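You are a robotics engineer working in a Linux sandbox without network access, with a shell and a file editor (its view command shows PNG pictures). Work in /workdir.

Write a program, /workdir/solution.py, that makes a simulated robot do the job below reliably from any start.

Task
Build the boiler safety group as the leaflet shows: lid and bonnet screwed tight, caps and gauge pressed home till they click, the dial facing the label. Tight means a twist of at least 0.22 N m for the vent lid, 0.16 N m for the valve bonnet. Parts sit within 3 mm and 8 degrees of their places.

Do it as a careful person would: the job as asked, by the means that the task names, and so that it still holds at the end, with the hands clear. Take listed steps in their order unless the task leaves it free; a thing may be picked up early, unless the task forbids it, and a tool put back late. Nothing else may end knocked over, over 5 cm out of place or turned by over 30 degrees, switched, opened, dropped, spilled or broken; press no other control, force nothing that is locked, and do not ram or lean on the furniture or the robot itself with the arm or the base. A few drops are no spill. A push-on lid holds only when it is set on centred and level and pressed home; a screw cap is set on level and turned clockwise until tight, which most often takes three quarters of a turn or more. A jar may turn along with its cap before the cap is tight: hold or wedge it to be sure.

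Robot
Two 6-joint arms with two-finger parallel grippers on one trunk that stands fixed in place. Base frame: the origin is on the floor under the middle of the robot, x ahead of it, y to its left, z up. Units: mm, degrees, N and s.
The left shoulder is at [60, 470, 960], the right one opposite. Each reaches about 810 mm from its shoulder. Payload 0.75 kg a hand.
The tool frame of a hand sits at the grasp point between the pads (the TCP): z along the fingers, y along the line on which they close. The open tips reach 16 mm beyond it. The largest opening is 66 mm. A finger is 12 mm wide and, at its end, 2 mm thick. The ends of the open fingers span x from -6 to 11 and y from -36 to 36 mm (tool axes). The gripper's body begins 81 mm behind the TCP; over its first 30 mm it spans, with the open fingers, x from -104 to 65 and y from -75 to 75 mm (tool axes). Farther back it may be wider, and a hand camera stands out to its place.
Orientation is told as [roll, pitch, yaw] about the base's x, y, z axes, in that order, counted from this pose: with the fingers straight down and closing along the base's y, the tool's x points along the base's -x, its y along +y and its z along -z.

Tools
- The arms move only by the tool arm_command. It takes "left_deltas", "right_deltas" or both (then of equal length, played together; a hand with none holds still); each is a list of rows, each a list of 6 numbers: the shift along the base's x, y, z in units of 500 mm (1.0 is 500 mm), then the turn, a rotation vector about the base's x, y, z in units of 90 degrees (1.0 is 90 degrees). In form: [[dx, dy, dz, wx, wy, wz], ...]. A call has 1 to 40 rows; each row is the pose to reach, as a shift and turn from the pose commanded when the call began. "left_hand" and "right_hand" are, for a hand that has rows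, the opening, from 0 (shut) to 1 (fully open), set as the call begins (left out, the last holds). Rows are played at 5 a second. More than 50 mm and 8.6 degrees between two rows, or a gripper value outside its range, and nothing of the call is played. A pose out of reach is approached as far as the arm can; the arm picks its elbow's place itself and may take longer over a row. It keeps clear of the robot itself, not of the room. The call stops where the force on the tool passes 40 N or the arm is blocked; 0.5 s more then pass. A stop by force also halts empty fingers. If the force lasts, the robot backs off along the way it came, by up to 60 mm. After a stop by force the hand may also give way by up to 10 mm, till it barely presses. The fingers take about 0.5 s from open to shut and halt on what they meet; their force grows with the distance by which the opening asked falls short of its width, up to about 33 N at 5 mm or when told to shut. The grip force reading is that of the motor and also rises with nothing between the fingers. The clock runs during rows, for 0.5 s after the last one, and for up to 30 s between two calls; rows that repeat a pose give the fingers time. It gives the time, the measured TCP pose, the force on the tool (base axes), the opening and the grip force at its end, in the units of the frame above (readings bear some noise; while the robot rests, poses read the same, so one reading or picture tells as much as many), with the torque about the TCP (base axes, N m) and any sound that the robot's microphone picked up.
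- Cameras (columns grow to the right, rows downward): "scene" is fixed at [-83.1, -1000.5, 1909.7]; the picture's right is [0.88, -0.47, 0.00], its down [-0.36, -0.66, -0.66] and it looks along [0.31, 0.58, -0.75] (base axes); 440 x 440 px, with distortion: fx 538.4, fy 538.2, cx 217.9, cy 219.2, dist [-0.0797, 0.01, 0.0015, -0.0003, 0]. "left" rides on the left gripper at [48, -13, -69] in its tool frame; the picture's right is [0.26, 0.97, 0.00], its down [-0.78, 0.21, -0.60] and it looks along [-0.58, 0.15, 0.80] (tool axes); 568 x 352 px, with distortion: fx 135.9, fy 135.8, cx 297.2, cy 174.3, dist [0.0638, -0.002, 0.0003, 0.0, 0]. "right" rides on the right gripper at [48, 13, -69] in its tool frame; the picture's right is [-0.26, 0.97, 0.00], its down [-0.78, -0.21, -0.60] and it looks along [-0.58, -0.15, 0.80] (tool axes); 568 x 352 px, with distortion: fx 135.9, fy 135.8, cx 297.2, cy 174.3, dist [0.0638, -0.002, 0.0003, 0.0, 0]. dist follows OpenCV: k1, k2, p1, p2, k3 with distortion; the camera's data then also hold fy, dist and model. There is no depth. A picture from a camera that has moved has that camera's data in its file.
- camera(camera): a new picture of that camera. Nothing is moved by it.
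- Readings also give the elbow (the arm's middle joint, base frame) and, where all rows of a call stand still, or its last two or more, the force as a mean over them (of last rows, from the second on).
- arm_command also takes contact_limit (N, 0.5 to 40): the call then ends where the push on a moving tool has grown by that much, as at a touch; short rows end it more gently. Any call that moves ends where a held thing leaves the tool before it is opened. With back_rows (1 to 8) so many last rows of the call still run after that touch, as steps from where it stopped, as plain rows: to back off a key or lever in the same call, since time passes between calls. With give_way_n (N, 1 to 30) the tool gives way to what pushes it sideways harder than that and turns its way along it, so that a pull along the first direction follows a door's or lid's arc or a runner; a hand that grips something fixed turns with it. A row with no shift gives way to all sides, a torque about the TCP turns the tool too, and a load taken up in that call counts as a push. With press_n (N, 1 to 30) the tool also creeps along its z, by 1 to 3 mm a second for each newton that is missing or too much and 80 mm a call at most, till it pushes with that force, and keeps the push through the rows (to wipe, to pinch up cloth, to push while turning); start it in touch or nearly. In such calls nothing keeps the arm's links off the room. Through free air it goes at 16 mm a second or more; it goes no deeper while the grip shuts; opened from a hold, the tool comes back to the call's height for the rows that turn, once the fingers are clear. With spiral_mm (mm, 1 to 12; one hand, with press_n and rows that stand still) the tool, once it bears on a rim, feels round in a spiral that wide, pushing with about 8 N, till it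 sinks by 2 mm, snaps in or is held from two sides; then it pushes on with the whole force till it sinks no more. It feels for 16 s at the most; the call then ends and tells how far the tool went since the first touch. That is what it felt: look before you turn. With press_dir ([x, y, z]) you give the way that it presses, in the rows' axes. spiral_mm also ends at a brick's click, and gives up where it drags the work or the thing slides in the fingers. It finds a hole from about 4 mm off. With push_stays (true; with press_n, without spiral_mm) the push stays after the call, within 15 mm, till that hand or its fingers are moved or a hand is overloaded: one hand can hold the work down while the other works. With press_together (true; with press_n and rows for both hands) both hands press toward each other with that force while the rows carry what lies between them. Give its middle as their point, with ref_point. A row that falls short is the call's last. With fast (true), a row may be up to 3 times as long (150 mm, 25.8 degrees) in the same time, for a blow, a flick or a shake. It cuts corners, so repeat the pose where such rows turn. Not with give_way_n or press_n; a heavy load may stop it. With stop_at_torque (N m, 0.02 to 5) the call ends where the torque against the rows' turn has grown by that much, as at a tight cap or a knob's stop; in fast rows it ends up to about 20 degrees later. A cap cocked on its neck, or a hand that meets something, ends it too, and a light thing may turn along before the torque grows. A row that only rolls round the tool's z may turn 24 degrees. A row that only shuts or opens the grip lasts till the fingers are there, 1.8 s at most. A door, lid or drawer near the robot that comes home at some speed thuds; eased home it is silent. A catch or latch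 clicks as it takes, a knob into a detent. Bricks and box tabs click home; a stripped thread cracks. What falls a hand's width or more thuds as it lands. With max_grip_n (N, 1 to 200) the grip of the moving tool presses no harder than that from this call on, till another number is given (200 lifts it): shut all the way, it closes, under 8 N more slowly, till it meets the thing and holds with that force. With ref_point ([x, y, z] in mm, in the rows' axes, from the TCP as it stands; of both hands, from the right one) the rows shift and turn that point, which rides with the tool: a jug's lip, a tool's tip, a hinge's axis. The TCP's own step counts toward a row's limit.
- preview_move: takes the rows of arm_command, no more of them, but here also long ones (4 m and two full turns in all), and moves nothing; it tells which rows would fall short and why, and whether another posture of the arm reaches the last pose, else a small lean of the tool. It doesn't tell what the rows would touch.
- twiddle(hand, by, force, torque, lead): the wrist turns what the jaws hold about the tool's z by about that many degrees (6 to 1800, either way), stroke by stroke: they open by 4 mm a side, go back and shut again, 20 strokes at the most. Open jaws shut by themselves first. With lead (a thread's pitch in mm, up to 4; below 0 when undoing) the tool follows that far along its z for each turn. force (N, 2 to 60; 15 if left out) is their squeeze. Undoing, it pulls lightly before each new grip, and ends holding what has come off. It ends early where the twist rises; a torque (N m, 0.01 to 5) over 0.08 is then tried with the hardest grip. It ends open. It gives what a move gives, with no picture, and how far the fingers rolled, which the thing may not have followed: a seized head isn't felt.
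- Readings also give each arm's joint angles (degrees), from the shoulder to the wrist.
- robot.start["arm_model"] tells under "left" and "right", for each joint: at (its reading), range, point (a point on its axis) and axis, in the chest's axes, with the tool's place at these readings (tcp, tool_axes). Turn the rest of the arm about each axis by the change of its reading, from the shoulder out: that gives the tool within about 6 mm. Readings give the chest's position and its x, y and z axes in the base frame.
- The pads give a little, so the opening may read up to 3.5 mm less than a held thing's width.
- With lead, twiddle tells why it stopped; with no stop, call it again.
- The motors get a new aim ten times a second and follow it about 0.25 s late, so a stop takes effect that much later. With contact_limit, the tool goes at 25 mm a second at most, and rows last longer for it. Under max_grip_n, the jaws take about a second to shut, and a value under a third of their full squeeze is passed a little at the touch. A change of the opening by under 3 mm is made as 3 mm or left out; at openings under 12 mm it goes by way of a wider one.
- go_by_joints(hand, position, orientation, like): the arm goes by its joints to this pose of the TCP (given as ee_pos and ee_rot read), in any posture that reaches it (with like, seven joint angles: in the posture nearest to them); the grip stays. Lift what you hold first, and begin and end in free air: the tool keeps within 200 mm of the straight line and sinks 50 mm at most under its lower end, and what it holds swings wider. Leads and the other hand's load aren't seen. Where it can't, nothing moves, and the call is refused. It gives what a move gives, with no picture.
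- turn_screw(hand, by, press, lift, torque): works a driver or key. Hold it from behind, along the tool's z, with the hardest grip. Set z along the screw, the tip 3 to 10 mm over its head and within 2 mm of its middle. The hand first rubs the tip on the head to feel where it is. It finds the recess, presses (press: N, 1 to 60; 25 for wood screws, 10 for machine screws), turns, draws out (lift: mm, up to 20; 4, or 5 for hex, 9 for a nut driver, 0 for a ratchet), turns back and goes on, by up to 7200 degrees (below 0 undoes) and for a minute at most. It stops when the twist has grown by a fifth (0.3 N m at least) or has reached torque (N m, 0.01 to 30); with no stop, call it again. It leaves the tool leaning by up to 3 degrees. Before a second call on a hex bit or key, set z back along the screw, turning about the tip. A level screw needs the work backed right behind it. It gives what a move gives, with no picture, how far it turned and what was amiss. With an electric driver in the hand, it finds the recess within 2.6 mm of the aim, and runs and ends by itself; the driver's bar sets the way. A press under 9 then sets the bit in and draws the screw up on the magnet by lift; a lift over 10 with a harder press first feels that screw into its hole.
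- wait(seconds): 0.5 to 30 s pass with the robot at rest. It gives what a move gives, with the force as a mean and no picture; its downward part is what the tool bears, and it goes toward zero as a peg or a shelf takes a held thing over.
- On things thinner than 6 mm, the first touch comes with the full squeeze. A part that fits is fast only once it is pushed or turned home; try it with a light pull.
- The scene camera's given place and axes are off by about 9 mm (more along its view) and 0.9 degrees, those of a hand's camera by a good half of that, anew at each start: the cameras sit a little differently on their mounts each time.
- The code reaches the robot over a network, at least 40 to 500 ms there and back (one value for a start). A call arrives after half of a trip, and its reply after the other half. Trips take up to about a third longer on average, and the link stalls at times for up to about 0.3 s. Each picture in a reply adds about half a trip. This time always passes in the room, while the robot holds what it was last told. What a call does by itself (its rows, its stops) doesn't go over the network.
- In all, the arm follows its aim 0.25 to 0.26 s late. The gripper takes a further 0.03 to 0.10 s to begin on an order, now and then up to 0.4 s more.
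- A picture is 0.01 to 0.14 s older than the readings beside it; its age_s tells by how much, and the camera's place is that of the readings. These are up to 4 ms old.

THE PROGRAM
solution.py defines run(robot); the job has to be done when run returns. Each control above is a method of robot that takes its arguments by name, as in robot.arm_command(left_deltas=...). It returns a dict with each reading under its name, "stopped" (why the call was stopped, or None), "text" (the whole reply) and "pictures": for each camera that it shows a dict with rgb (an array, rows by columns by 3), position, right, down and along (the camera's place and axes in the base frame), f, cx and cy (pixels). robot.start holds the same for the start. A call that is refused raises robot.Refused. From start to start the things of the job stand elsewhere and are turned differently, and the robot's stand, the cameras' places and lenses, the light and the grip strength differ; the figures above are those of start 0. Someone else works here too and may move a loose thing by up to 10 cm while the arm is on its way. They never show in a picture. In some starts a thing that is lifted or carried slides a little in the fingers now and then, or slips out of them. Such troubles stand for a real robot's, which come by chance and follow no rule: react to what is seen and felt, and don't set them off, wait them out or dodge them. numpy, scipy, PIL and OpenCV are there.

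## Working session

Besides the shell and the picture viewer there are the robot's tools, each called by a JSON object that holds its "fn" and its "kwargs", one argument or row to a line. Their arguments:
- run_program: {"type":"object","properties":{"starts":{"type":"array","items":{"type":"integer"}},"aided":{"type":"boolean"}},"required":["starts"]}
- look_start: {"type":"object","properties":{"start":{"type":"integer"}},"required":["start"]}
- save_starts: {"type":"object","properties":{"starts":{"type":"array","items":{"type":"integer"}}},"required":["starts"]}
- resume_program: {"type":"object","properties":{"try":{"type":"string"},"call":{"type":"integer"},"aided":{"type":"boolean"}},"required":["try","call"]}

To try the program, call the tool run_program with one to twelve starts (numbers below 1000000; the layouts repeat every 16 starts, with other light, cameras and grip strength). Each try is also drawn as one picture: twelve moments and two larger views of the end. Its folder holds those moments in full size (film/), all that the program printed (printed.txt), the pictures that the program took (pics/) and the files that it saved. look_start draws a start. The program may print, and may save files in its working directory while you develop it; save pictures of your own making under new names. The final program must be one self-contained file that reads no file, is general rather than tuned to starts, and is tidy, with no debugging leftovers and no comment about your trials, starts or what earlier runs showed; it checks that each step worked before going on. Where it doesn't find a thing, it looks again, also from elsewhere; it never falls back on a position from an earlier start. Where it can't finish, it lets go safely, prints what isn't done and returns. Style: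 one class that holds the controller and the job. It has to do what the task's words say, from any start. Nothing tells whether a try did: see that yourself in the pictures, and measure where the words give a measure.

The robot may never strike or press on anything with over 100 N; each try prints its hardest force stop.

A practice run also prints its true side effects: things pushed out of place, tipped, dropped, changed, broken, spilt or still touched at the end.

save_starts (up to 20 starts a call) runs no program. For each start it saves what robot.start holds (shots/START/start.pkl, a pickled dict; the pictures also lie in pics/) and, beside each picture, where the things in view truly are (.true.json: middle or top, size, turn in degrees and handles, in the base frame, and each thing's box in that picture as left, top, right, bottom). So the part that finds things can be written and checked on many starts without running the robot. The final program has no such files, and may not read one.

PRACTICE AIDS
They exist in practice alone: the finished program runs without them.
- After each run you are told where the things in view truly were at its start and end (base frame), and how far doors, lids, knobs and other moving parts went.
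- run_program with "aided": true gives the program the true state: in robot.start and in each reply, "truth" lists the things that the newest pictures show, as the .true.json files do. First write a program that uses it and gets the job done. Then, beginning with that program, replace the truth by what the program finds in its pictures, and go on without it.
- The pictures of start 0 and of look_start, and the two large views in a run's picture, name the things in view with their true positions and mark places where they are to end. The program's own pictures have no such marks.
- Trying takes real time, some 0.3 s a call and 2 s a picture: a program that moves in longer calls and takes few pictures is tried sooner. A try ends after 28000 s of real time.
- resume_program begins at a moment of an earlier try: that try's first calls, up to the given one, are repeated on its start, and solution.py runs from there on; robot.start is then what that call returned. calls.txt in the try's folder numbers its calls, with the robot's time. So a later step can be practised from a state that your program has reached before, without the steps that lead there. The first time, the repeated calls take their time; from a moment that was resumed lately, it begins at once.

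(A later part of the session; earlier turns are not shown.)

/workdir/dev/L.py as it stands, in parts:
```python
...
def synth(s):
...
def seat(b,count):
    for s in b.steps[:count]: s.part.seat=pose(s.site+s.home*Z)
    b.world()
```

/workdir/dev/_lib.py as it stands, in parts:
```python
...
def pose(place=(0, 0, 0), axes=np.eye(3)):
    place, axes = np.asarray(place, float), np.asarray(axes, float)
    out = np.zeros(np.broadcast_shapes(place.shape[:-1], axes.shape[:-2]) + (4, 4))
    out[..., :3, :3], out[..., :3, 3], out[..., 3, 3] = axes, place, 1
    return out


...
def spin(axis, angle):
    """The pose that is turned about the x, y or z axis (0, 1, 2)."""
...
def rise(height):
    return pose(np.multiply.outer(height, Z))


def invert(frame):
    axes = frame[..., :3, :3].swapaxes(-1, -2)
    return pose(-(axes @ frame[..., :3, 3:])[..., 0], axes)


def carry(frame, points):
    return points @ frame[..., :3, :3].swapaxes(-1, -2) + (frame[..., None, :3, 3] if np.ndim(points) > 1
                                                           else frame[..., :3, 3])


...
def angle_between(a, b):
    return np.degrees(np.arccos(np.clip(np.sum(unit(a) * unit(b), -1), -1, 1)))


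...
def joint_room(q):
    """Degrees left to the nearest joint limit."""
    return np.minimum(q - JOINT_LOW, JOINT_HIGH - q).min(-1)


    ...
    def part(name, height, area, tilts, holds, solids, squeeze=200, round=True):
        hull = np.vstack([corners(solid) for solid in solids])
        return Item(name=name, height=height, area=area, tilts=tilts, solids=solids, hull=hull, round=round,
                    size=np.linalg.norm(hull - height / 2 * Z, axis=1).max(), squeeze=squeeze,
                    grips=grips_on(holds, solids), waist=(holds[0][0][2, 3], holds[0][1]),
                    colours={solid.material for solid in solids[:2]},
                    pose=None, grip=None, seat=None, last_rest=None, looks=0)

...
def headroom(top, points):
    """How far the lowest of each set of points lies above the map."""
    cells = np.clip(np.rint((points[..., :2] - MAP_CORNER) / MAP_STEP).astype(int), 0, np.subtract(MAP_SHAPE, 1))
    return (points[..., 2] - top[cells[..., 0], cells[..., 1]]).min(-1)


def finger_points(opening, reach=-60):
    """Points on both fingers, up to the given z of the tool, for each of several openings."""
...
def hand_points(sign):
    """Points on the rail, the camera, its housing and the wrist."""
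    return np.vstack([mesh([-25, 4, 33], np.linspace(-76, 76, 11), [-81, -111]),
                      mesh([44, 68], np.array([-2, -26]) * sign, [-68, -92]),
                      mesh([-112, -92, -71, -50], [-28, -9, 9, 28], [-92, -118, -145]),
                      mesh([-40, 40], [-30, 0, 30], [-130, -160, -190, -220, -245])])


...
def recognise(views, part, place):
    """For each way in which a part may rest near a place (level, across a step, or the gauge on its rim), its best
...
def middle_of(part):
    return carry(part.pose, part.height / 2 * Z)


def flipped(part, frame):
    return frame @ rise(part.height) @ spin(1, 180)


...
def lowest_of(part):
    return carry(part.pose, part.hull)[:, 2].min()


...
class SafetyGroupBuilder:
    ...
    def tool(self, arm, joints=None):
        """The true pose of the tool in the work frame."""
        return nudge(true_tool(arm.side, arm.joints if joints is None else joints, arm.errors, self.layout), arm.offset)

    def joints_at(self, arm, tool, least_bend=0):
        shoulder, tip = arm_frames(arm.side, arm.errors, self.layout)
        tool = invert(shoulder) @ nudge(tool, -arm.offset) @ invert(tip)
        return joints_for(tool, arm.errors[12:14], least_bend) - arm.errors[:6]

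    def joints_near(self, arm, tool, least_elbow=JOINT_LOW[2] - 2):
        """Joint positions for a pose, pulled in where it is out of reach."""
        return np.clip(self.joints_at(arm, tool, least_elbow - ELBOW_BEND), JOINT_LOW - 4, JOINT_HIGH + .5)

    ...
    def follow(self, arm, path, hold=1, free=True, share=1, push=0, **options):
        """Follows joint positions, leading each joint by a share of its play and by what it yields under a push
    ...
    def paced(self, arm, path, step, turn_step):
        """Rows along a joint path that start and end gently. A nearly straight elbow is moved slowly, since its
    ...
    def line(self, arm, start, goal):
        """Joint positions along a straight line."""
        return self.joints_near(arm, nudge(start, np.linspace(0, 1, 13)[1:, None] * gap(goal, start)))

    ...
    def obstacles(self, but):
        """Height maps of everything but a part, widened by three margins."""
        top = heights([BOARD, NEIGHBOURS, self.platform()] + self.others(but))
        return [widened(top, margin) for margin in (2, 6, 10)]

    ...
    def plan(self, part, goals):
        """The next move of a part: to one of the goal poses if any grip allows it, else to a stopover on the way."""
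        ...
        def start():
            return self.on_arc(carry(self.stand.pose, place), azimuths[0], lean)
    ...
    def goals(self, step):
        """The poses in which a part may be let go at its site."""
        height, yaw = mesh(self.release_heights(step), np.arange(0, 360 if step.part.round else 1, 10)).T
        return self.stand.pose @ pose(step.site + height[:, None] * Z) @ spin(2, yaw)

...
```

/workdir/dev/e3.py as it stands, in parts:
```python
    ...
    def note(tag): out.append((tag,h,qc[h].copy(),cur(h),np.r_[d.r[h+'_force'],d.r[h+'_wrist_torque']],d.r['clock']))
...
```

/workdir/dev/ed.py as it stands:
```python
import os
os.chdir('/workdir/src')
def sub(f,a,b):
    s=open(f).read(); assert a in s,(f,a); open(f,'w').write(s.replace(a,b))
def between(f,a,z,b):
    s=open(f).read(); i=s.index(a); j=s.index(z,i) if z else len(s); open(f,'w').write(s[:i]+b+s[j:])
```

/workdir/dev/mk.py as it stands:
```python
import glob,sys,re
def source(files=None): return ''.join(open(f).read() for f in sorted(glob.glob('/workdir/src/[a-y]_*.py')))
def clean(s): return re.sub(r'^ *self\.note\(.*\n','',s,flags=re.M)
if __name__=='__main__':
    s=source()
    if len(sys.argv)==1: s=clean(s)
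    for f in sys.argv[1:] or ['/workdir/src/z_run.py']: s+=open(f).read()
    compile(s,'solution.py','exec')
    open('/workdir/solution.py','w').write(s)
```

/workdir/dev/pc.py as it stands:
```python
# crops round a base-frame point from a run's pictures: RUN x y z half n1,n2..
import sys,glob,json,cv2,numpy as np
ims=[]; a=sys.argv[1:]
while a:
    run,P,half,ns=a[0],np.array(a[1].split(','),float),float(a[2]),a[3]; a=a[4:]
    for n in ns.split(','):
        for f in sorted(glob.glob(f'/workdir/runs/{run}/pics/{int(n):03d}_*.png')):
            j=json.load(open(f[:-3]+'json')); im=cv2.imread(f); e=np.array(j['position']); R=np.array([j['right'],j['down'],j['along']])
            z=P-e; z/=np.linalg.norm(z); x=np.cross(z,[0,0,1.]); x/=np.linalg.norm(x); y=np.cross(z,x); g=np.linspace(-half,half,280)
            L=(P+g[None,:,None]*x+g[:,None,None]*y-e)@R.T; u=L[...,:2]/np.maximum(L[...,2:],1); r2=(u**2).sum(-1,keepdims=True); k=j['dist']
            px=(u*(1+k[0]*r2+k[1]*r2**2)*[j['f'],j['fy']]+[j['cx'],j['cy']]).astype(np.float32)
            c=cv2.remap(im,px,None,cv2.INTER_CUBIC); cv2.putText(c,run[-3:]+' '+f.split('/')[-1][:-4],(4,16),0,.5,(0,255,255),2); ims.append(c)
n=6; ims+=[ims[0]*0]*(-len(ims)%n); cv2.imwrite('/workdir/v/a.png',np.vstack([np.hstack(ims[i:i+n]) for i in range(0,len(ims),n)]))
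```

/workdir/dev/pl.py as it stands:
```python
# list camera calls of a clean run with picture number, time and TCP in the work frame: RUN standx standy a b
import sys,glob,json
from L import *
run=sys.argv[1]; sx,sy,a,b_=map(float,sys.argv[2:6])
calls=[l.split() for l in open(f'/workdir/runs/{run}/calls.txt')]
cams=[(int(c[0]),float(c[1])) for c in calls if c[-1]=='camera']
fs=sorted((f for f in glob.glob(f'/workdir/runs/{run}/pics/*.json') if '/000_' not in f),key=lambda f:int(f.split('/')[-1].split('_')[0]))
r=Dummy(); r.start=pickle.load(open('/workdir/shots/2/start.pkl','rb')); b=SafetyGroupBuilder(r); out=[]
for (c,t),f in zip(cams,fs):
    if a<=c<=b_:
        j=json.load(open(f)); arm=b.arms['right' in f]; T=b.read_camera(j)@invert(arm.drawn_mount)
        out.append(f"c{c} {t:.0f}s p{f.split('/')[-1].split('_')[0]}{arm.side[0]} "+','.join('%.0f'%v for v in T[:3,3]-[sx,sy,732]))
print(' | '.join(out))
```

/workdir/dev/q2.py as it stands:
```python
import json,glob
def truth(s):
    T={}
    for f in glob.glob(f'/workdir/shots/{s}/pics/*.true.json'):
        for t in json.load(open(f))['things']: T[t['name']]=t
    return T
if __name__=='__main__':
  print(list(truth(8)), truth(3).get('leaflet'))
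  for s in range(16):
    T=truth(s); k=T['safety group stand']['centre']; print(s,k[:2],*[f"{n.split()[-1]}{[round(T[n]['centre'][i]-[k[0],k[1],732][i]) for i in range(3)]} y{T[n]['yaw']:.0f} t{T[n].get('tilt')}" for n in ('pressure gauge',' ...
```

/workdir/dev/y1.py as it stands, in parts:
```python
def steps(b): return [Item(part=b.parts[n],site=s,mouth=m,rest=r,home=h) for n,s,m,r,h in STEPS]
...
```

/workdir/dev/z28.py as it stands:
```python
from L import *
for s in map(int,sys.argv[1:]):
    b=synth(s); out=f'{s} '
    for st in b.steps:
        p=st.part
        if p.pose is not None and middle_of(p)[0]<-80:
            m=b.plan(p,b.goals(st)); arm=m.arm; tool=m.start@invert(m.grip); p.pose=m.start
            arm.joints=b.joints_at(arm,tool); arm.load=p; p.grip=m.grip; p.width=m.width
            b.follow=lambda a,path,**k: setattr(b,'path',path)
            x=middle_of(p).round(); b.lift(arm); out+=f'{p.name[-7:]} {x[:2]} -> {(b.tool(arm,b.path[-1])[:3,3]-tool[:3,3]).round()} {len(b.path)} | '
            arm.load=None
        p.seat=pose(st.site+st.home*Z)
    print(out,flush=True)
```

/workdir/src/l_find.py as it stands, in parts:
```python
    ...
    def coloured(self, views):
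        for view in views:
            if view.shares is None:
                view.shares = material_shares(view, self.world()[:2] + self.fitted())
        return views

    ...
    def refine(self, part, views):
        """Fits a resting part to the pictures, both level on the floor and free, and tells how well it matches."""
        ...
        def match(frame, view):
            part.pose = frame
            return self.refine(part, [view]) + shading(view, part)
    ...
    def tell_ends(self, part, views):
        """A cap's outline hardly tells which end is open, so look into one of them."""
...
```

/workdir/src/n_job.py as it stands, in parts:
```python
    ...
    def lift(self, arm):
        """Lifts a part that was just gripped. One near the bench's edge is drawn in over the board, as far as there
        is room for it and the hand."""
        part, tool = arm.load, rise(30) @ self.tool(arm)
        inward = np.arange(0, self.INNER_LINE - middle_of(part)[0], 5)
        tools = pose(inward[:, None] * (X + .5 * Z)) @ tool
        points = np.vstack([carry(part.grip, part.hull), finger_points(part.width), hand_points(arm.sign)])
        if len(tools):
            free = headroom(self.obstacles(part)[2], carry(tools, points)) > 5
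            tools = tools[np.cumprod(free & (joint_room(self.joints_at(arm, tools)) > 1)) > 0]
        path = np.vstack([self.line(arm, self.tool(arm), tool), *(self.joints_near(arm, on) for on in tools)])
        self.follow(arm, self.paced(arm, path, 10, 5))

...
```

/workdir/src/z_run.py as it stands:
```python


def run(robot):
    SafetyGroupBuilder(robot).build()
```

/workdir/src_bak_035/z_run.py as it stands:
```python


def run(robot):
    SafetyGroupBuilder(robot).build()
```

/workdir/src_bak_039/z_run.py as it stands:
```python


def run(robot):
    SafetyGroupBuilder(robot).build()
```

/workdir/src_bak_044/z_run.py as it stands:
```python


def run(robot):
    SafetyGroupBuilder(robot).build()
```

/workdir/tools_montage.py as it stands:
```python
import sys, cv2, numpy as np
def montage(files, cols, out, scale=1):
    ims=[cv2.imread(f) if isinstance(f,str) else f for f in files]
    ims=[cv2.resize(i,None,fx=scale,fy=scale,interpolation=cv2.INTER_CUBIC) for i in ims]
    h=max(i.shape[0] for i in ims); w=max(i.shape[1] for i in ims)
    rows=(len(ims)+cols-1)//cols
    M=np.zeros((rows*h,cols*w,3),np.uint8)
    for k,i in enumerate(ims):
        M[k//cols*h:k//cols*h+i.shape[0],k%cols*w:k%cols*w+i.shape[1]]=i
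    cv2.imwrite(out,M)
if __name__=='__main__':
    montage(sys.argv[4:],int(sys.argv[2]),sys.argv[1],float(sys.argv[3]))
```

```bash
cd /workdir/dev; cat > e1.py <<'E'
from ed import *
between('l_find.py','''            rests = [frame for _, frame in recognise(self.coloured(seen)''','''    def tell_ends(self''','''            rests = np.array([frame for _, frame in recognise(self.coloured(seen), part, place)])
            frames = pose(place) @ spin(2, np.arange(0, 180, 30.))[:, None] @ pose(-place) @ rests
            worth = np.array([[np.mean([max(match(frame, view), match(flipped(part, frame), view)) for view in seen])
                               for frame in row] for row in frames])
            part.pose = frames[np.unravel_index(worth.argmax(), worth.shape)]
            if np.diff(np.sort(worth.max(0)))[-1] > .22:
                break
        self.refine(part, views)
        self.note('rest', part, np.array([angle_between(f[:3, 2], Z) for f in rests]), worth.max(0), worth.argmax(0), len(seen))

''')
between('n_job.py','''        if len(tools):
            free = headroom''','''        path = np.vstack([self.line(arm, self.tool(arm), tool)''','''        if len(tools):
            room = headroom(self.obstacles(part)[2], carry(tools, points))
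            free = (room >= min(room[0], 5)) & (joint_room(self.joints_at(arm, tools)) > 0)
            tools = tools[np.cumprod(free) > 0]
''')
E
python e1.py; (timeout 570 python z27.py a; python z28.py 15 13) > a.out 2>&1 & timeout 570 python z27.py b > b.out 2>&1; wait; cat a.out; sort -k3,3 -k4,4n b.out
```

```text
057_start222 90 [90.  0.] [1.38 1.09] [1 5] 2 [0.09 1.   0.  ] [-1.    2.18  0.12] 1.7s
057_start222 90 [90.  0.] [1.53 1.38] [0 0] 5 [ 0.18  0.98 -0.  ] [-0.14  3.01  0.34] 5.2s
057_start222 90 [90.  0.] [1.48 1.38] [3 5] 5 [-0.18 -0.98 -0.  ] [-1.59  2.92  0.2 ] 3.8s
057_start206 90 [90.  0.] [1.36 1.05] [0 5] 2 [ 0.09  1.   -0.  ] [-0.96  1.95  0.15] 1.8s
057_start206 90 [90.  0.] [1.5 1.3] [0 0] 5 [0.19 0.98 0.  ] [-0.12  3.14  0.37] 4.3s
057_start206 90 [90.  0.] [1.43 1.27] [3 4] 5 [0.23 0.97 0.  ] [-0.6   3.21  0.06] 4.5s
057_start209 0 [90.  0. 30.] [1.18 1.21 0.77] [3 5 0] 5 [0. 0. 1.] [0.15 0.84 0.46] 8.3s
057_start209 0 [90.  0. 30.] [1.18 1.25 0.83] [3 5 0] 5 [-0.06 -0.07  1.  ] [-0.86  0.79  4.81] 8.6s
057_start209 0 [90. 30.  0.] [1.2  0.78 1.32] [3 3 5] 5 [ 0.02 -0.03  1.  ] [ 0.44  2.08 -1.61] 7.3s
057_start165 0 [90.  0.] [1.08 1.35] [5 5] 2 [-0. -0.  1.] [-0.72 -0.2   0.59] 1.0s
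057_start165 0 [90.  0.] [1.16 1.38] [4 4] 5 [-0.  0.  1.] [-0.59 -0.21  0.48] 4.7s
057_start165 0 [90.  0.] [1.   1.29] [4 4] 2 [-0. -0.  1.] [-0.82 -0.22  0.57] 3.1s
15 float [-107.  203.] -> [30. -0. 45.] 8 | spindle [-177.  -67.] -> [100.  -0.  80.] 16 | 
13 float [-162.   51.] -> [85.  0. 72.] 14 | spindle [ -95. -290.] -> [15. -0. 38.] 6 | spring [ -81. -359.] -> [ 5.  0. 32.] 5 |  collar [-113.  -61.] -> [35. -0. 47.] 8 | lve cap [-104. -191.] -> [25.  0. 42.] 7 | 
037 160 valve   0   0 [ 0. 30. 90.] [1.67 0.98 1.15] [4 5 2] 2 [-0.65 -0.71 -0.02]
035 174 valve  32  25 [30.  0. 90.] [1.47 1.29 1.28] [0 4 0] 5 [-0.39 -0.41  0.75]
037 160 valve  90  89 [90.  0.] [1.56 0.69] [0 1] 2 [-0.66 -0.93  0.23]
037 160 valve 180   1 [ 0. 90.] [1.22 0.88] [5 2] 2 [-0.35 -0.48  0.45]
035 160 vent    0   2 [ 0. 90. 30.] [1.58 1.34 1.  ] [4 0 0] 2 [-0.16  0.88 -0.56]
035 161 vent    0  90 [90.  0. 30.] [1.16 0.96 0.84] [4 4 4] 5 [0.37 0.17 1.  ]
035 162 vent    0   0 [ 0. 90.] [1.46 1.12] [5 4] 2 [0.16 0.18 0.54]
035 164 vent    0   0 [ 0. 90. 30.] [1.63 1.3  0.98] [5 1 0] 2 [-0.21  0.66  0.51]
035 165 vent    0   0 [90.  0.] [1.08 1.31] [4 3] 2 [-0.96  0.25  0.56]
035 167 vent    0   0 [ 0. 90. 30.] [1.56 1.24 1.06] [1 0 0] 2 [0.11 0.8  0.47]
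035 168 vent    0   0 [ 0. 90.] [1.64 1.24] [5 3] 2 [-0.69  0.82  0.5 ]
035 171 vent    0   0 [ 0. 90.] [1.48 1.34] [2 3] 5 [0.21 0.41 0.55]
035 172 vent    0   0 [ 0. 90. 30.] [1.61 1.27 1.01] [5 3 1] 2 [-0.54  0.71  0.52]
037 160 vent    0   0 [ 0. 90. 30.] [1.61 1.29 0.97] [0 0 2] 2 [-0.    0.72  0.52]
039 166 vent    0   0 [ 0. 90.] [1.55 1.15] [4 3] 2 [-0.66  0.76  0.56]
039 169 vent    0   4 [ 0. 90.] [1.54 1.13] [5 2] 2 [-0.53  1.34 -1.04]
039 170 vent    0   0 [ 0. 90. 30.] [1.47 1.15 0.89] [1 2 0] 2 [-0.67  0.76  0.55]
039 175 vent    0   0 [ 0. 90.] [1.48 1.06] [3 3] 2 [-0.04  0.54  0.42]
039 183 vent    0   4 [ 0. 90. 30.] [1.37 1.16 1.07] [4 0 2] 5 [ 0.68  0.83 -0.44]
039 187 vent    0   2 [ 0. 90.] [1.53 1.14] [2 3] 2 [ 0.49  0.6  -0.05]
041 179 vent    0   4 [ 0. 90.] [1.37 0.97] [3 0] 2 [0.17 0.43 0.07]
041 185 vent    0   3 [ 0. 90.] [1.53 1.15] [0 0] 2 [-0.2   0.42 -0.99]
041 188 vent    0   1 [ 0. 90. 30.] [1.51 1.15 0.98] [4 3 3] 3 [-0.74  0.67 -0.2 ]
041 189 vent    0   0 [ 0. 90.] [1.57 1.29] [5 3] 2 [0.7  0.63 0.47]
041 191 vent    0   0 [ 0. 90.] [1.33 1.25] [2 0] 5 [0.49 0.11 0.47]
041 191 vent    0   3 [ 0. 90.] [1.42 1.14] [5 3] 2 [0.35 0.67 0.01]
041 191 vent    0   4 [ 0. 90.] [1.39 1.1 ] [1 2] 2 [ 0.24  0.75 -0.3 ]
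050 209 vent    0   0 [90.  0. 30.] [1.18 1.31 0.91] [4 4 3] 5 [-0.16  1.11  0.47]
050 209 vent    0   0 [90.  0. 30.] [1.19 1.3  0.86] [4 5 3] 5 [-0.01  1.14  0.47]
035 174 vent   90  90 [90.  0.] [1.34 1.02] [0 1] 2 [-0.27  0.9   0.  ]
037 160 vent   90  90 [90.  0.] [1.33 0.95] [0 4] 2 [-0.21  1.34  0.38]
037 160 vent   90  90 [90.  0.] [1.39 1.15] [0 1] 2 [0.04 0.56 0.31]
044 206 vent   90  90 [90.  0.] [1.42 1.16] [1 3] 2 [-1.    1.93  0.16]
055 222 vent   90  86 [90.  0.] [1.42 1.31] [0 4] 5 [-0.28  0.67 -3.24]
055 222 vent   90  90 [90.  0.] [1.4  1.11] [1 5] 2 [-0.99  2.05  0.14]
055 222 vent   90  90 [90.  0.] [1.45 1.32] [0 3] 5 [ 0.01 -0.29  0.07]
055 222 vent   90  90 [90.  0.] [1.49 1.17] [0 4] 2 [ 0.07  0.28 -0.01]
037 160 vent  180   0 [ 0. 90.] [1.23 0.98] [1 0] 2 [-0.17  1.15  0.8 ]
```

```bash
cd /workdir/dev; cat > e1.py <<'E'
from ed import *
between('n_job.py','''        if len(tools):
            room = headroom''','''        path = np.vstack([self.line(arm, self.tool(arm), tool)''','''        room = headroom(self.obstacles(part)[2], carry(tools, points)[:, :, None])
        free = np.all(room >= np.minimum(room[0], 5), 1) & (joint_room(self.joints_at(arm, tools)) > 0)
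        path = np.vstack([self.line(arm, self.tool(arm), tool), self.joints_near(arm, tools)[np.cumprod(free) > 0]])
XXX''')
between('n_job.py','XXX','        self.follow(arm, self.paced(arm, path, 10, 5))','')
sub('n_job.py','''inward = np.arange(0, self.INNER_LINE - middle_of(part)[0], 5)''','''inward = np.arange(0, max(self.INNER_LINE - middle_of(part)[0], 1), 5)''')
sub('l_find.py','''                               for frame in row] for row in frames])
''','''                               for frame in row] for row in frames]) + .04 * (rests[:, 2, 2] > .99)
''')
E
python e1.py; sed -n '/def lift/,/def take/p' ../src/n_job.py; sed -i 's/middle_of(p)\[0\]<-80/middle_of(p)[0]<-60/' z28.py; python z28.py 15 13 4 12
```

```text
    def lift(self, arm):
        """Lifts a part that was just gripped. One near the bench's edge is drawn in over the board, as far as there
        is room for it and the hand."""
        part, tool = arm.load, rise(30) @ self.tool(arm)
        inward = np.arange(0, max(self.INNER_LINE - middle_of(part)[0], 1), 5)
        tools = pose(inward[:, None] * (X + .5 * Z)) @ tool
        points = np.vstack([carry(part.grip, part.hull), finger_points(part.width), hand_points(arm.sign)])
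        room = headroom(self.obstacles(part)[2], carry(tools, points)[:, :, None])
        free = np.all(room >= np.minimum(room[0], 5), 1) & (joint_room(self.joints_at(arm, tools)) > 0)
        path = np.vstack([self.line(arm, self.tool(arm), tool), self.joints_near(arm, tools)[np.cumprod(free) > 0]])
        self.follow(arm, self.paced(arm, path, 10, 5))

    def take(self, part, move):
15 float [-107.  203.] -> [30. -0. 45.] 8 | spindle [-177.  -67.] -> [-0. -0. 30.] 5 | 
13 float [-162.   51.] -> [85.  0. 72.] 14 | spindle [ -95. -290.] -> [15. -0. 38.] 6 | spring [ -81. -359.] -> [ 5.  0. 32.] 5 |  collar [-113.  -61.] -> [35. -0. 47.] 8 | lve cap [-104. -191.] -> [25.  0. 42.] 7 | 
4 float [-119.    7.] -> [40. -0. 50.] 9 | spring [-97. 102.] -> [20.  0. 40.] 7 |  collar [-144. -129.] -> [65.  0. 63.] 12 | lve cap [ -64. -347.] -> [-0.  0. 30.] 5 | 
12 float [-150.  154.] -> [70. -0. 65.] 12 | ent cap [-111.  242.] -> [35.  0. 48.] 8 | spindle [-108.  -65.] -> [30. -0. 45.] 8 |  collar [-134.   18.] -> [55.  0. 57.] 11 | 
```

```bash
cd /workdir/dev; cat > z29.py <<'E'
from L import *
b=synth(15); seat(b,4); st=b.steps[4]; p=st.part
print(truth(15)['valve spindle'], middle_of(p), p.pose[:3,2], lowest_of(p))
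m=b.plan(p,b.goals(st)); arm=m.arm; tool=m.start@invert(m.grip); print(arm.side,m.cost,m.final,tool)
tools=pose(np.arange(0,100,5)[:,None]*(X+.5*Z))@rise(30)@tool
points = np.vstack([carry(m.grip, p.hull), finger_points(m.width), hand_points(arm.sign)])
room = headroom(b.obstacles(p)[2], carry(tools, points)[:, :, None])
print(room.min(1), room.argmin(1), len(p.hull), len(points), joint_room(b.joints_at(arm,tools)))
E
python z29.py
```

```text
{'name': 'valve spindle', 'centre': [346.0, -97.0, 722.0], 'size': [20.0, 20.0, 60.0], 'yaw': -37.0, 'tilt': 106, 'foot_top_z': [703.0, 742.0], 'box': [205, 66, 216, 98]} [-177.   -67.    -9.8] [0. 0. 1.] -39.8
right 0.28786072733358603 True [[   0.74   -0.64   -0.2  -178.78]
 [  -0.62   -0.77    0.17  -65.51]
 [  -0.26    0.     -0.97    8.82]
 [   0.      0.      0.      1.  ]]
[ 2.2  4.7  7.2  9.7 12.2 14.7 17.2 19.7 10.2 12.7 15.2 17.7 20.2 22.7 25.2 27.7 30.2 32.7 35.2 37.7] [54 52 49 49 49 49 49 49 54 54 52 52 49 49 49 49 49 49 49 49] 72 384 [29.86 29.64 29.4  29.15 28.88 28.59 28.29 27.96 27.62 27.25 26.87 26.46 26.04 25.58 25.11 24.61 24.08 23.52 22.94 22.31]
```

```bash
cd /workdir/dev; python mk.py; cd ..; awk 'length>120{print FILENAME": "FNR}' solution.py; grep -n "note(\|truth\|open(" solution.py; python -m pyflakes solution.py 2>&1 | head; sed -n '/def tell_rest/,/def is_another/p' solution.py; cp solution.py solution_058.py
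```

```text
python3.13: No module named pyflakes
    def tell_rest(self, part, views):
        """A cap's outline is much the same however it rests, so its shading is judged too, picture by picture.
        In doubt, it is seen from further sides."""
        def match(frame, view):
            part.pose = frame
            return self.refine(part, [view]) + shading(view, part)
        place, seen = middle_of(part), list(views)
        for sides in ((), (-80, 0, 80)):
            seen += [self.look_at(self.nearest_arm(place), place, 150, turned, 25) for turned in sides]
            rests = np.array([frame for _, frame in recognise(self.coloured(seen), part, place)])
            frames = pose(place) @ spin(2, np.arange(0, 180, 30.))[:, None] @ pose(-place) @ rests
            worth = np.array([[np.mean([max(match(frame, view), match(flipped(part, frame), view)) for view in seen])
                               for frame in row] for row in frames]) + .04 * (rests[:, 2, 2] > .99)
            part.pose = frames[np.unravel_index(worth.argmax(), worth.shape)]
            if np.diff(np.sort(worth.max(0)))[-1] > .22:
                break
        self.refine(part, views)

    def tell_ends(self, part, views):
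        """A cap's outline hardly tells which end is open, so look into one of them."""
        place, axis = middle_of(part), part.pose[:3, 2]
        if abs(axis[2]) < .6:
            arm = self.nearest_arm(place)
            turned = wrap(2 * (heading(axis) - self.outward(arm, place))) / 2
            views = [self.look_at(arm, place, 150, turned + aside, 50) for aside in (-15, 15)]
            self.refine(part, views)
        foot, depth = np.mean([hollowness(view, part) for view in views], 0)
        if (foot > .5) != (depth > .2):
            part.pose = flipped(part, part.pose)

    def is_another(self, part, views, score):
```

{"fn": "run_program", "kwargs": {
  "starts": [237,238,239,225,229,224,226,227]
}}

```text
start 237: the program ran to its end; ended at 1372 s after 653 calls; force stops 0; side effects: none; picture: runs/058_start237/film.png
truly, at the start (base frame, mm): float middle [361.0, 120.0, 736.0], turned -89.0 degrees; fibre washer middle [483.0, 360.0, 741.0], turned -90.0 degrees; valve spindle middle [428.0, -220.0, 762.0], turned 153.0 degrees; spring middle [442.0, -289.0, 749.0], turned -1.0 degrees; spring collar middle [410.0, 9.0, 736.0], turned -140.0 degrees; vent lid middle [670.0, 114.0, 748.0], turned -29.0 degrees; vent cap middle [498.0, 225.0, 739.0], turned 101.0 degrees; valve bonnet middle [671.0, -198.0, 750.0], turned 110.0 degrees; valve cap middle [419.0, -121.0, 741.0], turned -64.0 degrees; pressure gauge middle [610.0, 16.0, 747.0], turned 93.0 degrees; safety group stand middle [523.0, 70.0, 782.0], turned -90.0 degrees; safety group kit board middle [553.0, 70.0, 735.0], turned -90.0 degrees
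truly, at the end (base frame, mm): vent lid middle [501.0, 156.0, 839.0], turned -7.0 degrees; valve bonnet middle [492.0, 6.0, 836.0], turned 144.0 degrees; valve cap middle [492.0, 6.0, 862.0], turned -128.0 degrees; pressure gauge middle [497.0, 81.0, 828.0], turned -90.0 degrees; blue thermometer middle [648.0, 574.0, 743.0], turned -90.0 degrees
The safety group is built.

start 238: the program ran to its end; ended at 1354 s after 602 calls; force stops 0; side effects: none; picture: runs/058_start238/film.png
truly, at the start (base frame, mm): float middle [514.0, 491.0, 736.0], turned -3.0 degrees; fibre washer middle [433.0, 360.0, 741.0], turned -90.0 degrees; valve spindle middle [358.0, 93.0, 762.0], turned 119.0 degrees; spring middle [389.0, -109.0, 749.0], turned -13.0 degrees; spring collar middle [431.0, -243.0, 736.0], turned -112.0 degrees; vent lid middle [601.0, 401.0, 748.0], turned -120.0 degrees; vent cap middle [379.0, 484.0, 728.0], turned 171.0 degrees; valve bonnet middle [612.0, -12.0, 750.0], turned 83.0 degrees; valve cap middle [342.0, -225.0, 736.0], turned 18.0 degrees; pressure gauge middle [573.0, 222.0, 744.0], turned 85.0 degrees; safety group stand middle [473.0, 70.0, 782.0], turned -90.0 degrees; safety group kit board middle [503.0, 70.0, 735.0], turned -90.0 degrees
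truly, at the end (base frame, mm): vent lid middle [472.0, 145.0, 839.0], turned -132.0 degrees; valve bonnet middle [473.0, -5.0, 836.0], turned -67.0 degrees; valve cap middle [473.0, -5.0, 862.0], turned -91.0 degrees; pressure gauge middle [473.0, 70.0, 828.0], turned -87.0 degrees; blue thermometer middle [598.0, 574.0, 743.0], turned -90.0 degrees; red thermometer middle [598.0, 646.0, 743.0], turned -90.0 degrees; air vent middle [660.0, 574.0, 762.0], turned -90.0 degrees; square parts block middle [629.0, 610.0, 733.0], turned -90.0 degrees
Trouble: the valve cap is no longer where it was.
The safety group is built.

start 239: the program ran to its end; ended at 1587 s after 762 calls; force stops 0; side effects: none; picture: runs/058_start239/film.png
truly, at the start (base frame, mm): float middle [416.0, 173.0, 756.0], turned 89.0 degrees; fibre washer middle [483.0, 260.0, 741.0], turned -90.0 degrees; valve spindle middle [346.0, -97.0, 722.0], turned -37.0 degrees; spring middle [569.0, -381.0, 749.0], turned -31.0 degrees; spring collar middle [522.0, -208.0, 736.0], turned -59.0 degrees; vent lid middle [653.0, 231.0, 748.0], turned -147.0 degrees; vent cap middle [535.0, 245.0, 739.0], turned 140.0 degrees; valve bonnet middle [654.0, -190.0, 750.0], turned 152.0 degrees; valve cap middle [531.0, -279.0, 741.0], turned -14.0 degrees; pressure gauge middle [669.0, 132.0, 744.0], turned -28.0 degrees; safety group stand middle [523.0, -30.0, 782.0], turned -90.0 degrees; safety group kit board middle [553.0, -30.0, 735.0], turned -90.0 degrees; blue valve cap middle [633.0, 680.0, 735.0], turned -90.0 degrees; blue valve cap middle [633.0, 615.0, 735.0], turned -90.0 degrees
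truly, at the end (base frame, mm): fibre washer middle [522.0, 44.0, 821.0], turned 141.0 degrees; vent lid middle [522.0, 45.0, 839.0], turned -156.0 degrees; vent cap middle [522.0, 45.0, 853.0], turned 171.0 degrees; valve bonnet middle [523.0, -105.0, 836.0], turned 116.0 degrees; valve cap middle [523.0, -105.0, 862.0], turned 137.0 degrees; pressure gauge middle [523.0, -30.0, 828.0], turned -89.0 degrees; blue thermometer middle [648.0, 474.0, 743.0], turned -90.0 degrees; red thermometer middle [648.0, 546.0, 743.0], turned -90.0 degrees
Trouble: the fibre washer does not sit right.
Trouble: the fibre washer does not sit right.
Trouble: the fingers missed the valve spindle.
Trouble: the fingers missed the valve spindle.
Trouble: the spring collar is no longer where it was.
Trouble: the fingers missed the pressure gauge.
The safety group is built.

start 225: the program ran to its end; ended at 1300 s after 606 calls; force stops 0; side effects: none; picture: runs/058_start225/film.png
truly, at the start (base frame, mm): float middle [386.0, 137.0, 744.0], turned 156.0 degrees; fibre washer middle [483.0, 260.0, 741.0], turned -90.0 degrees; valve spindle middle [385.0, -152.0, 750.0], turned 61.0 degrees; spring middle [594.0, -265.0, 749.0], turned -88.0 degrees; spring collar middle [408.0, -106.0, 736.0], turned -147.0 degrees; vent lid middle [677.0, 247.0, 748.0], turned 136.0 degrees; vent cap middle [583.0, 351.0, 727.0], turned 59.0 degrees; valve bonnet middle [661.0, -132.0, 750.0], turned -75.0 degrees; valve cap middle [466.0, -272.0, 741.0], turned 38.0 degrees; pressure gauge middle [675.0, 147.0, 744.0], turned 121.0 degrees; safety group stand middle [523.0, -30.0, 782.0], turned -90.0 degrees; safety group kit board middle [553.0, -30.0, 735.0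], turned -90.0 degrees
truly, at the end (base frame, mm): fibre washer middle [523.0, 46.0, 821.0], turned 5.0 degrees; vent lid middle [523.0, 46.0, 839.0], turned 96.0 degrees; vent cap middle [523.0, 46.0, 853.0], turned 108.0 degrees; valve bonnet middle [524.0, -104.0, 836.0], turned -129.0 degrees; valve cap middle [524.0, -104.0, 862.0], turned -174.0 degrees; pressure gauge middle [524.0, -29.0, 828.0], turned -89.0 degrees; blue thermometer middle [648.0, 474.0, 743.0], turned -90.0 degrees; red thermometer middle [648.0, 546.0, 743.0], turned -90.0 degrees; blue valve cap middle [633.0, 615.0, 735.0], turned -90.0 degrees
Trouble: the spring does not sit right.
The safety group is built.

start 229: the program ran to its end; ended at 1164 s after 597 calls; force stops 0; side effects: none; picture: runs/058_start229/film.png
truly, at the start (base frame, mm): float middle [509.0, 287.0, 756.0], turned 73.0 degrees; fibre washer middle [433.0, 310.0, 741.0], turned -90.0 degrees; valve spindle middle [546.0, -126.0, 762.0], turned 28.0 degrees; spring middle [382.0, -127.0, 749.0], turned 61.0 degrees; spring collar middle [388.0, -279.0, 736.0], turned 167.0 degrees; vent lid middle [612.0, 161.0, 748.0], turned -145.0 degrees; vent cap middle [341.0, 9.0, 727.0], turned 128.0 degrees; valve bonnet middle [561.0, -481.0, 738.0], turned -117.0 degrees; valve cap middle [381.0, -211.0, 741.0], turned 68.0 degrees; pressure gauge middle [632.0, 52.0, 744.0], turned 83.0 degrees; safety group stand middle [473.0, 20.0, 782.0], turned -90.0 degrees; safety group kit board middle [503.0, 20.0, 735.0], turned -90.0 degrees
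truly, at the end (base frame, mm): fibre washer middle [474.0, 94.0, 821.0], turned 59.0 degrees; vent lid middle [474.0, 95.0, 839.0], turned -142.0 degrees; vent cap middle [474.0, 95.0, 853.0], turned 129.0 degrees; valve bonnet middle [475.0, -55.0, 836.0], turned 105.0 degrees; valve cap middle [475.0, -55.0, 862.0], turned -172.0 degrees; pressure gauge middle [475.0, 20.0, 828.0], turned -88.0 degrees; blue thermometer middle [598.0, 524.0, 743.0], turned -90.0 degrees; square parts block middle [629.0, 560.0, 733.0], turned -90.0 degrees
The safety group is built.

start 224: the program ran to its end; ended at 739 s after 347 calls; force stops 0; side effects: none; picture: runs/058_start224/film.png
truly, at the start (base frame, mm): float middle [370.0, 66.0, 756.0], turned -63.0 degrees; fibre washer middle [433.0, 260.0, 741.0], turned -90.0 degrees; valve spindle middle [487.0, -189.0, 762.0], turned 68.0 degrees; spring middle [509.0, -363.0, 749.0], turned -57.0 degrees; spring collar middle [449.0, -236.0, 736.0], turned -134.0 degrees; vent lid middle [577.0, 312.0, 748.0], turned -179.0 degrees; vent cap middle [489.0, 331.0, 739.0], turned 165.0 degrees; valve bonnet middle [621.0, -197.0, 750.0], turned 157.0 degrees; valve cap middle [361.0, -185.0, 741.0], turned -112.0 degrees; pressure gauge middle [638.0, -95.0, 744.0], turned 93.0 degrees; safety group stand middle [473.0, -30.0, 782.0], turned -90.0 degrees; safety group kit board middle [503.0, -30.0, 735.0], turned -90.0 degrees
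truly, at the end (base frame, mm): float middle [473.0, 44.0, 816.0], turned 165.0 degrees; fibre washer middle [472.0, 46.0, 821.0], turned 0.0 degrees; valve spindle middle [487.0, -189.0, 762.0], turned 68.0 degrees; spring middle [509.0, -363.0, 749.0], turned -57.0 degrees; spring collar middle [449.0, -236.0, 736.0], turned -134.0 degrees; vent lid middle [554.0, -21.0, 748.0], turned -7.0 degrees; vent cap middle [489.0, 331.0, 739.0], turned 165.0 degrees; valve bonnet middle [615.0, -211.0, 750.0], turned -118.0 degrees; valve cap middle [361.0, -185.0, 741.0], turned -112.0 degrees; pressure gauge middle [638.0, -95.0, 744.0], turned 93.0 degrees; blue thermometer middle [598.0, 474.0, 743.0], turned -90.0 degrees; red thermometer middle [598.0, 546.0, 743.0], turned -90.0 degrees; air vent middle [660.0, 474.0, 762.0], turned -90.0 degrees; square parts block middle [629.0, 510.0, 733.0], turned -90.0 degrees; blue valve cap middle [583.0, 615.0, 735.0], turned -90.0 degrees; air vent middle [660.0, 546.0, 762.0], turned -90.0 degrees
Trouble: the fibre washer does not sit right.
Trouble: the vent lid does not sit right.
Trouble: neither hand can take the vent lid where it has to go.
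Trouble: neither hand can take the vent lid where it has to go.
Trouble: neither hand can take the vent lid where it has to go.
Trouble: neither hand can take the vent lid where it has to go.
Trouble: neither hand can take the vent lid where it has to go.
Trouble: neither hand can take the vent lid where it has to go.
Trouble: neither hand can take the vent lid where it has to go.
Trouble: neither hand can take the vent lid where it has to go.
Trouble: neither hand can take the vent lid where it has to go.
Not fitted: vent lid, vent cap, valve spindle, spring, spring collar, valve bonnet, valve cap, pressure gauge.

start 226: the program ran to its end; ended at 1308 s after 621 calls; force stops 0; side effects: none; picture: runs/058_start226/film.png
truly, at the start (base frame, mm): float middle [505.0, 334.0, 756.0], turned 1.0 degrees; fibre washer middle [433.0, 410.0, 741.0], turned -90.0 degrees; valve spindle middle [427.0, -198.0, 762.0], turned 26.0 degrees; spring middle [443.0, -142.0, 749.0], turned -80.0 degrees; spring collar middle [377.0, -203.0, 736.0], turned 88.0 degrees; vent lid middle [579.0, 375.0, 748.0], turned 12.0 degrees; vent cap middle [550.0, 254.0, 739.0], turned 164.0 degrees; valve bonnet middle [590.0, -43.0, 750.0], turned -126.0 degrees; valve cap middle [354.0, -142.0, 741.0], turned 59.0 degrees; pressure gauge middle [621.0, 451.0, 744.0], turned -178.0 degrees; safety group stand middle [473.0, 120.0, 782.0], turned -90.0 degrees; safety group kit board middle [503.0, 120.0, 735.0], turned -90.0 degrees
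truly, at the end (base frame, mm): vent lid middle [472.0, 195.0, 839.0], turned 21.0 degrees; valve bonnet middle [473.0, 45.0, 836.0], turned -42.0 degrees; valve cap middle [473.0, 45.0, 862.0], turned -170.0 degrees; pressure gauge middle [473.0, 120.0, 828.0], turned -89.0 degrees; blue thermometer middle [598.0, 624.0, 743.0], turned -90.0 degrees; safety group stand middle [473.0, 120.0, 782.0], turned -90.0 degrees
Trouble: the fibre washer does not sit right.
The safety group is built.

start 227: the program ran to its end; ended at 1269 s after 615 calls; force stops 0; side effects: none; picture: runs/058_start227/film.png
truly, at the start (base frame, mm): float middle [498.0, 466.0, 744.0], turned -93.0 degrees; fibre washer middle [383.0, 360.0, 741.0], turned -90.0 degrees; valve spindle middle [344.0, -176.0, 762.0], turned -107.0 degrees; spring middle [348.0, -13.0, 749.0], turned -90.0 degrees; spring collar middle [313.0, -115.0, 736.0], turned 55.0 degrees; vent lid middle [578.0, 158.0, 748.0], turned 161.0 degrees; vent cap middle [494.0, 268.0, 739.0], turned 46.0 degrees; valve bonnet middle [558.0, 54.0, 750.0], turned 93.0 degrees; valve cap middle [444.0, -173.0, 741.0], turned -72.0 degrees; pressure gauge middle [565.0, 411.0, 744.0], turned 113.0 degrees; safety group stand middle [423.0, 70.0, 782.0], turned -90.0 degrees; safety group kit board middle [453.0, 70.0, 735.0], turned -90.0 degrees; leaflet middle [730.0, 132.0, 853.0], turned -89.0 degrees; blue thermometer middle [548.0, 574.0, 743.0], turned -90.0 degrees
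truly, at the end (base frame, mm): vent lid middle [423.0, 144.0, 839.0], turned 80.0 degrees; valve bonnet middle [422.0, -6.0, 836.0], turned 158.0 degrees; valve cap middle [422.0, -6.0, 862.0], turned 88.0 degrees; pressure gauge middle [423.0, 69.0, 828.0], turned -90.0 degrees; blue thermometer middle [548.0, 574.0, 743.0], turned -90.0 degrees; air vent middle [610.0, 574.0, 762.0], turned -90.0 degrees; red thermometer middle [548.0, 646.0, 743.0], turned -90.0 degrees; square parts block middle [579.0, 610.0, 733.0], turned -90.0 degrees; air vent middle [610.0, 646.0, 762.0], turned -90.0 degrees; blue valve cap middle [533.0, 715.0, 735.0], turned -90.0 degrees
Trouble: the fibre washer does not sit right.
The safety group is built.
```

```bash
cd /workdir/dev; python pl.py 058_start224 473 -30 75 260; awk '$1>=135 && $1<=200' ../runs/058_start224/calls.txt | tr '\n' ';'
```

```text
c78 162s p097l 1,64,176 | c79 163s p098r -19,-32,158 | c82 170s p102l -22,282,105 | c84 174s p104l -37,302,103 | c86 177s p107l -86,361,97 | c88 185s p109l -39,282,63 | c98 204s p121l -6,68,138 | c99 205s p122r -56,-28,198 | c101 207s p124l -2,71,124 | c102 207s p125r -56,-28,197 | c112 226s p137l 0,65,157 | c113 226s p138r -58,-28,193 | c119 236s p145l 12,104,155 | c121 240s p147l -41,83,152 | c123 243s p149l 12,72,181 | c125 246s p151l -4,77,179 | c127 251s p154l 1,66,157 | c138 271s p166l -0,77,145 | c139 271s p167r -89,32,188 | c141 273s p169l -2,74,126 | c142 274s p170r -89,32,187 | c152 292s p181l -0,74,155 | c153 292s p182r -90,31,184 | c156 299s p185l 118,343,106 | c158 303s p188l 103,349,103 | c160 307s p190l 83,378,104 | c162 315s p192l 101,340,63 | c171 332s p202l -4,65,148 | c172 333s p203r -60,-29,190 | c174 335s p205l -1,73,131 | c175 335s p206r -60,-29,189 | c182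 344s p214l -4,69,128 | c183 344s p215r -60,-30,188 | c192 372s p225l -2,67,123 | c193 373s p226r -61,-30,185 | c203 404s p237l -12,54,151 | c204 404s p238r -61,-30,184 | c210 414s p244l 14,106,188 | c212 417s p246l -38,85,188 | c214 421s p249l 19,65,190 | c216 424s p251l 2,71,192 | c219 434s p254r 76,-5,99 | c221 438s p256r 88,-2,106 | c223 442s p258r 77,-8,106 | c229 458s p265l 5,100,190 | c231 461s p267l -37,83,187 | c234 469s p270r 79,-5,102 | c236 473s p273r 91,-2,98 | c238 476s p275r 78,-5,101 | c244 493s p281l 10,104,194 | c246 496s p283l -37,83,184 | c249 504s p287r 93,1,105 | c251 507s p289r 88,-7,96 | c253 510s p291r 84,-12,103 | c259 527s p298l 7,105,185
135 264.1 s arm_command;136 266.6 s arm_command;137 270.5 s arm_command;138 270.7 s camera;139 271.0 s camera;140 273.1 s arm_command;141 273.3 s camera;142 273.6 s camera;143 274.9 s arm_command;144 276.0 s arm_command;145 277.1 s arm_command;146 278.2 s arm_command;147 285.6 s arm_command;148 286.9 s arm_command;149 288.1 s arm_command;150 289.6 s arm_command;151 291.5 s arm_command;152 291.6 s camera;153 292.0 s camera;154 296.0 s arm_command;155 299.1 s arm_command;156 299.3 s camera;157 303.0 s arm_command;158 303.2 s camera;159 307.0 s arm_command;160 307.1 s camera;161 314.7 s arm_command;162 314.9 s camera;163 317.6 s arm_command;164 318.8 s arm_command;165 319.8 s arm_command;166 320.9 s arm_command;167 323.0 s arm_command;168 324.7 s arm_command;169 328.2 s arm_command;170 332.1 s arm_command;171 332.3 s camera;172 332.8 s camera;173 334.9 s arm_command;174 335.0 s camera;175 335.4 s camera;176 336.9 s arm_command;177 338.0 s arm_command;178 339.1 s arm_command;179 340.2 s arm_command;180 342.1 s arm_command;181 343.6 s arm_command;182 343.7 s camera;183 344.2 s camera;184 345.7 s arm_command;185 346.8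 s arm_command;186 347.8 s arm_command;187 348.9 s arm_command;188 350.8 s arm_command;189 368.8 s arm_command;190 370.3 s arm_command;191 372.2 s arm_command;192 372.3 s camera;193 372.8 s camera;194 374.3 s arm_command;195 375.4 s arm_command;196 376.5 s arm_command;197 377.6 s arm_command;198 380.6 s arm_command;199 398.5 s arm_command;200 400.2 s arm_command;
```

```bash
cd /workdir/dev; awk '$1>=200 && $1<=212' ../runs/058_start224/calls.txt | tr '\n' ';'; timeout 300 python pc.py 058_start224 473,45,835 55 124,125,137,138,145,147,169,170,181,182,202,203,205,206,214,215,225,226,237,238,244,246,249,251
```

```text
200 400.2 s arm_command;201 401.7 s arm_command;202 403.8 s arm_command;203 403.9 s camera;204 404.3 s camera;205 405.7 s arm_command;206 407.4 s arm_command;207 408.5 s arm_command;208 411.4 s arm_command;209 413.8 s arm_command;210 413.9 s camera;211 417.3 s arm_command;212 417.4 s camera;
```

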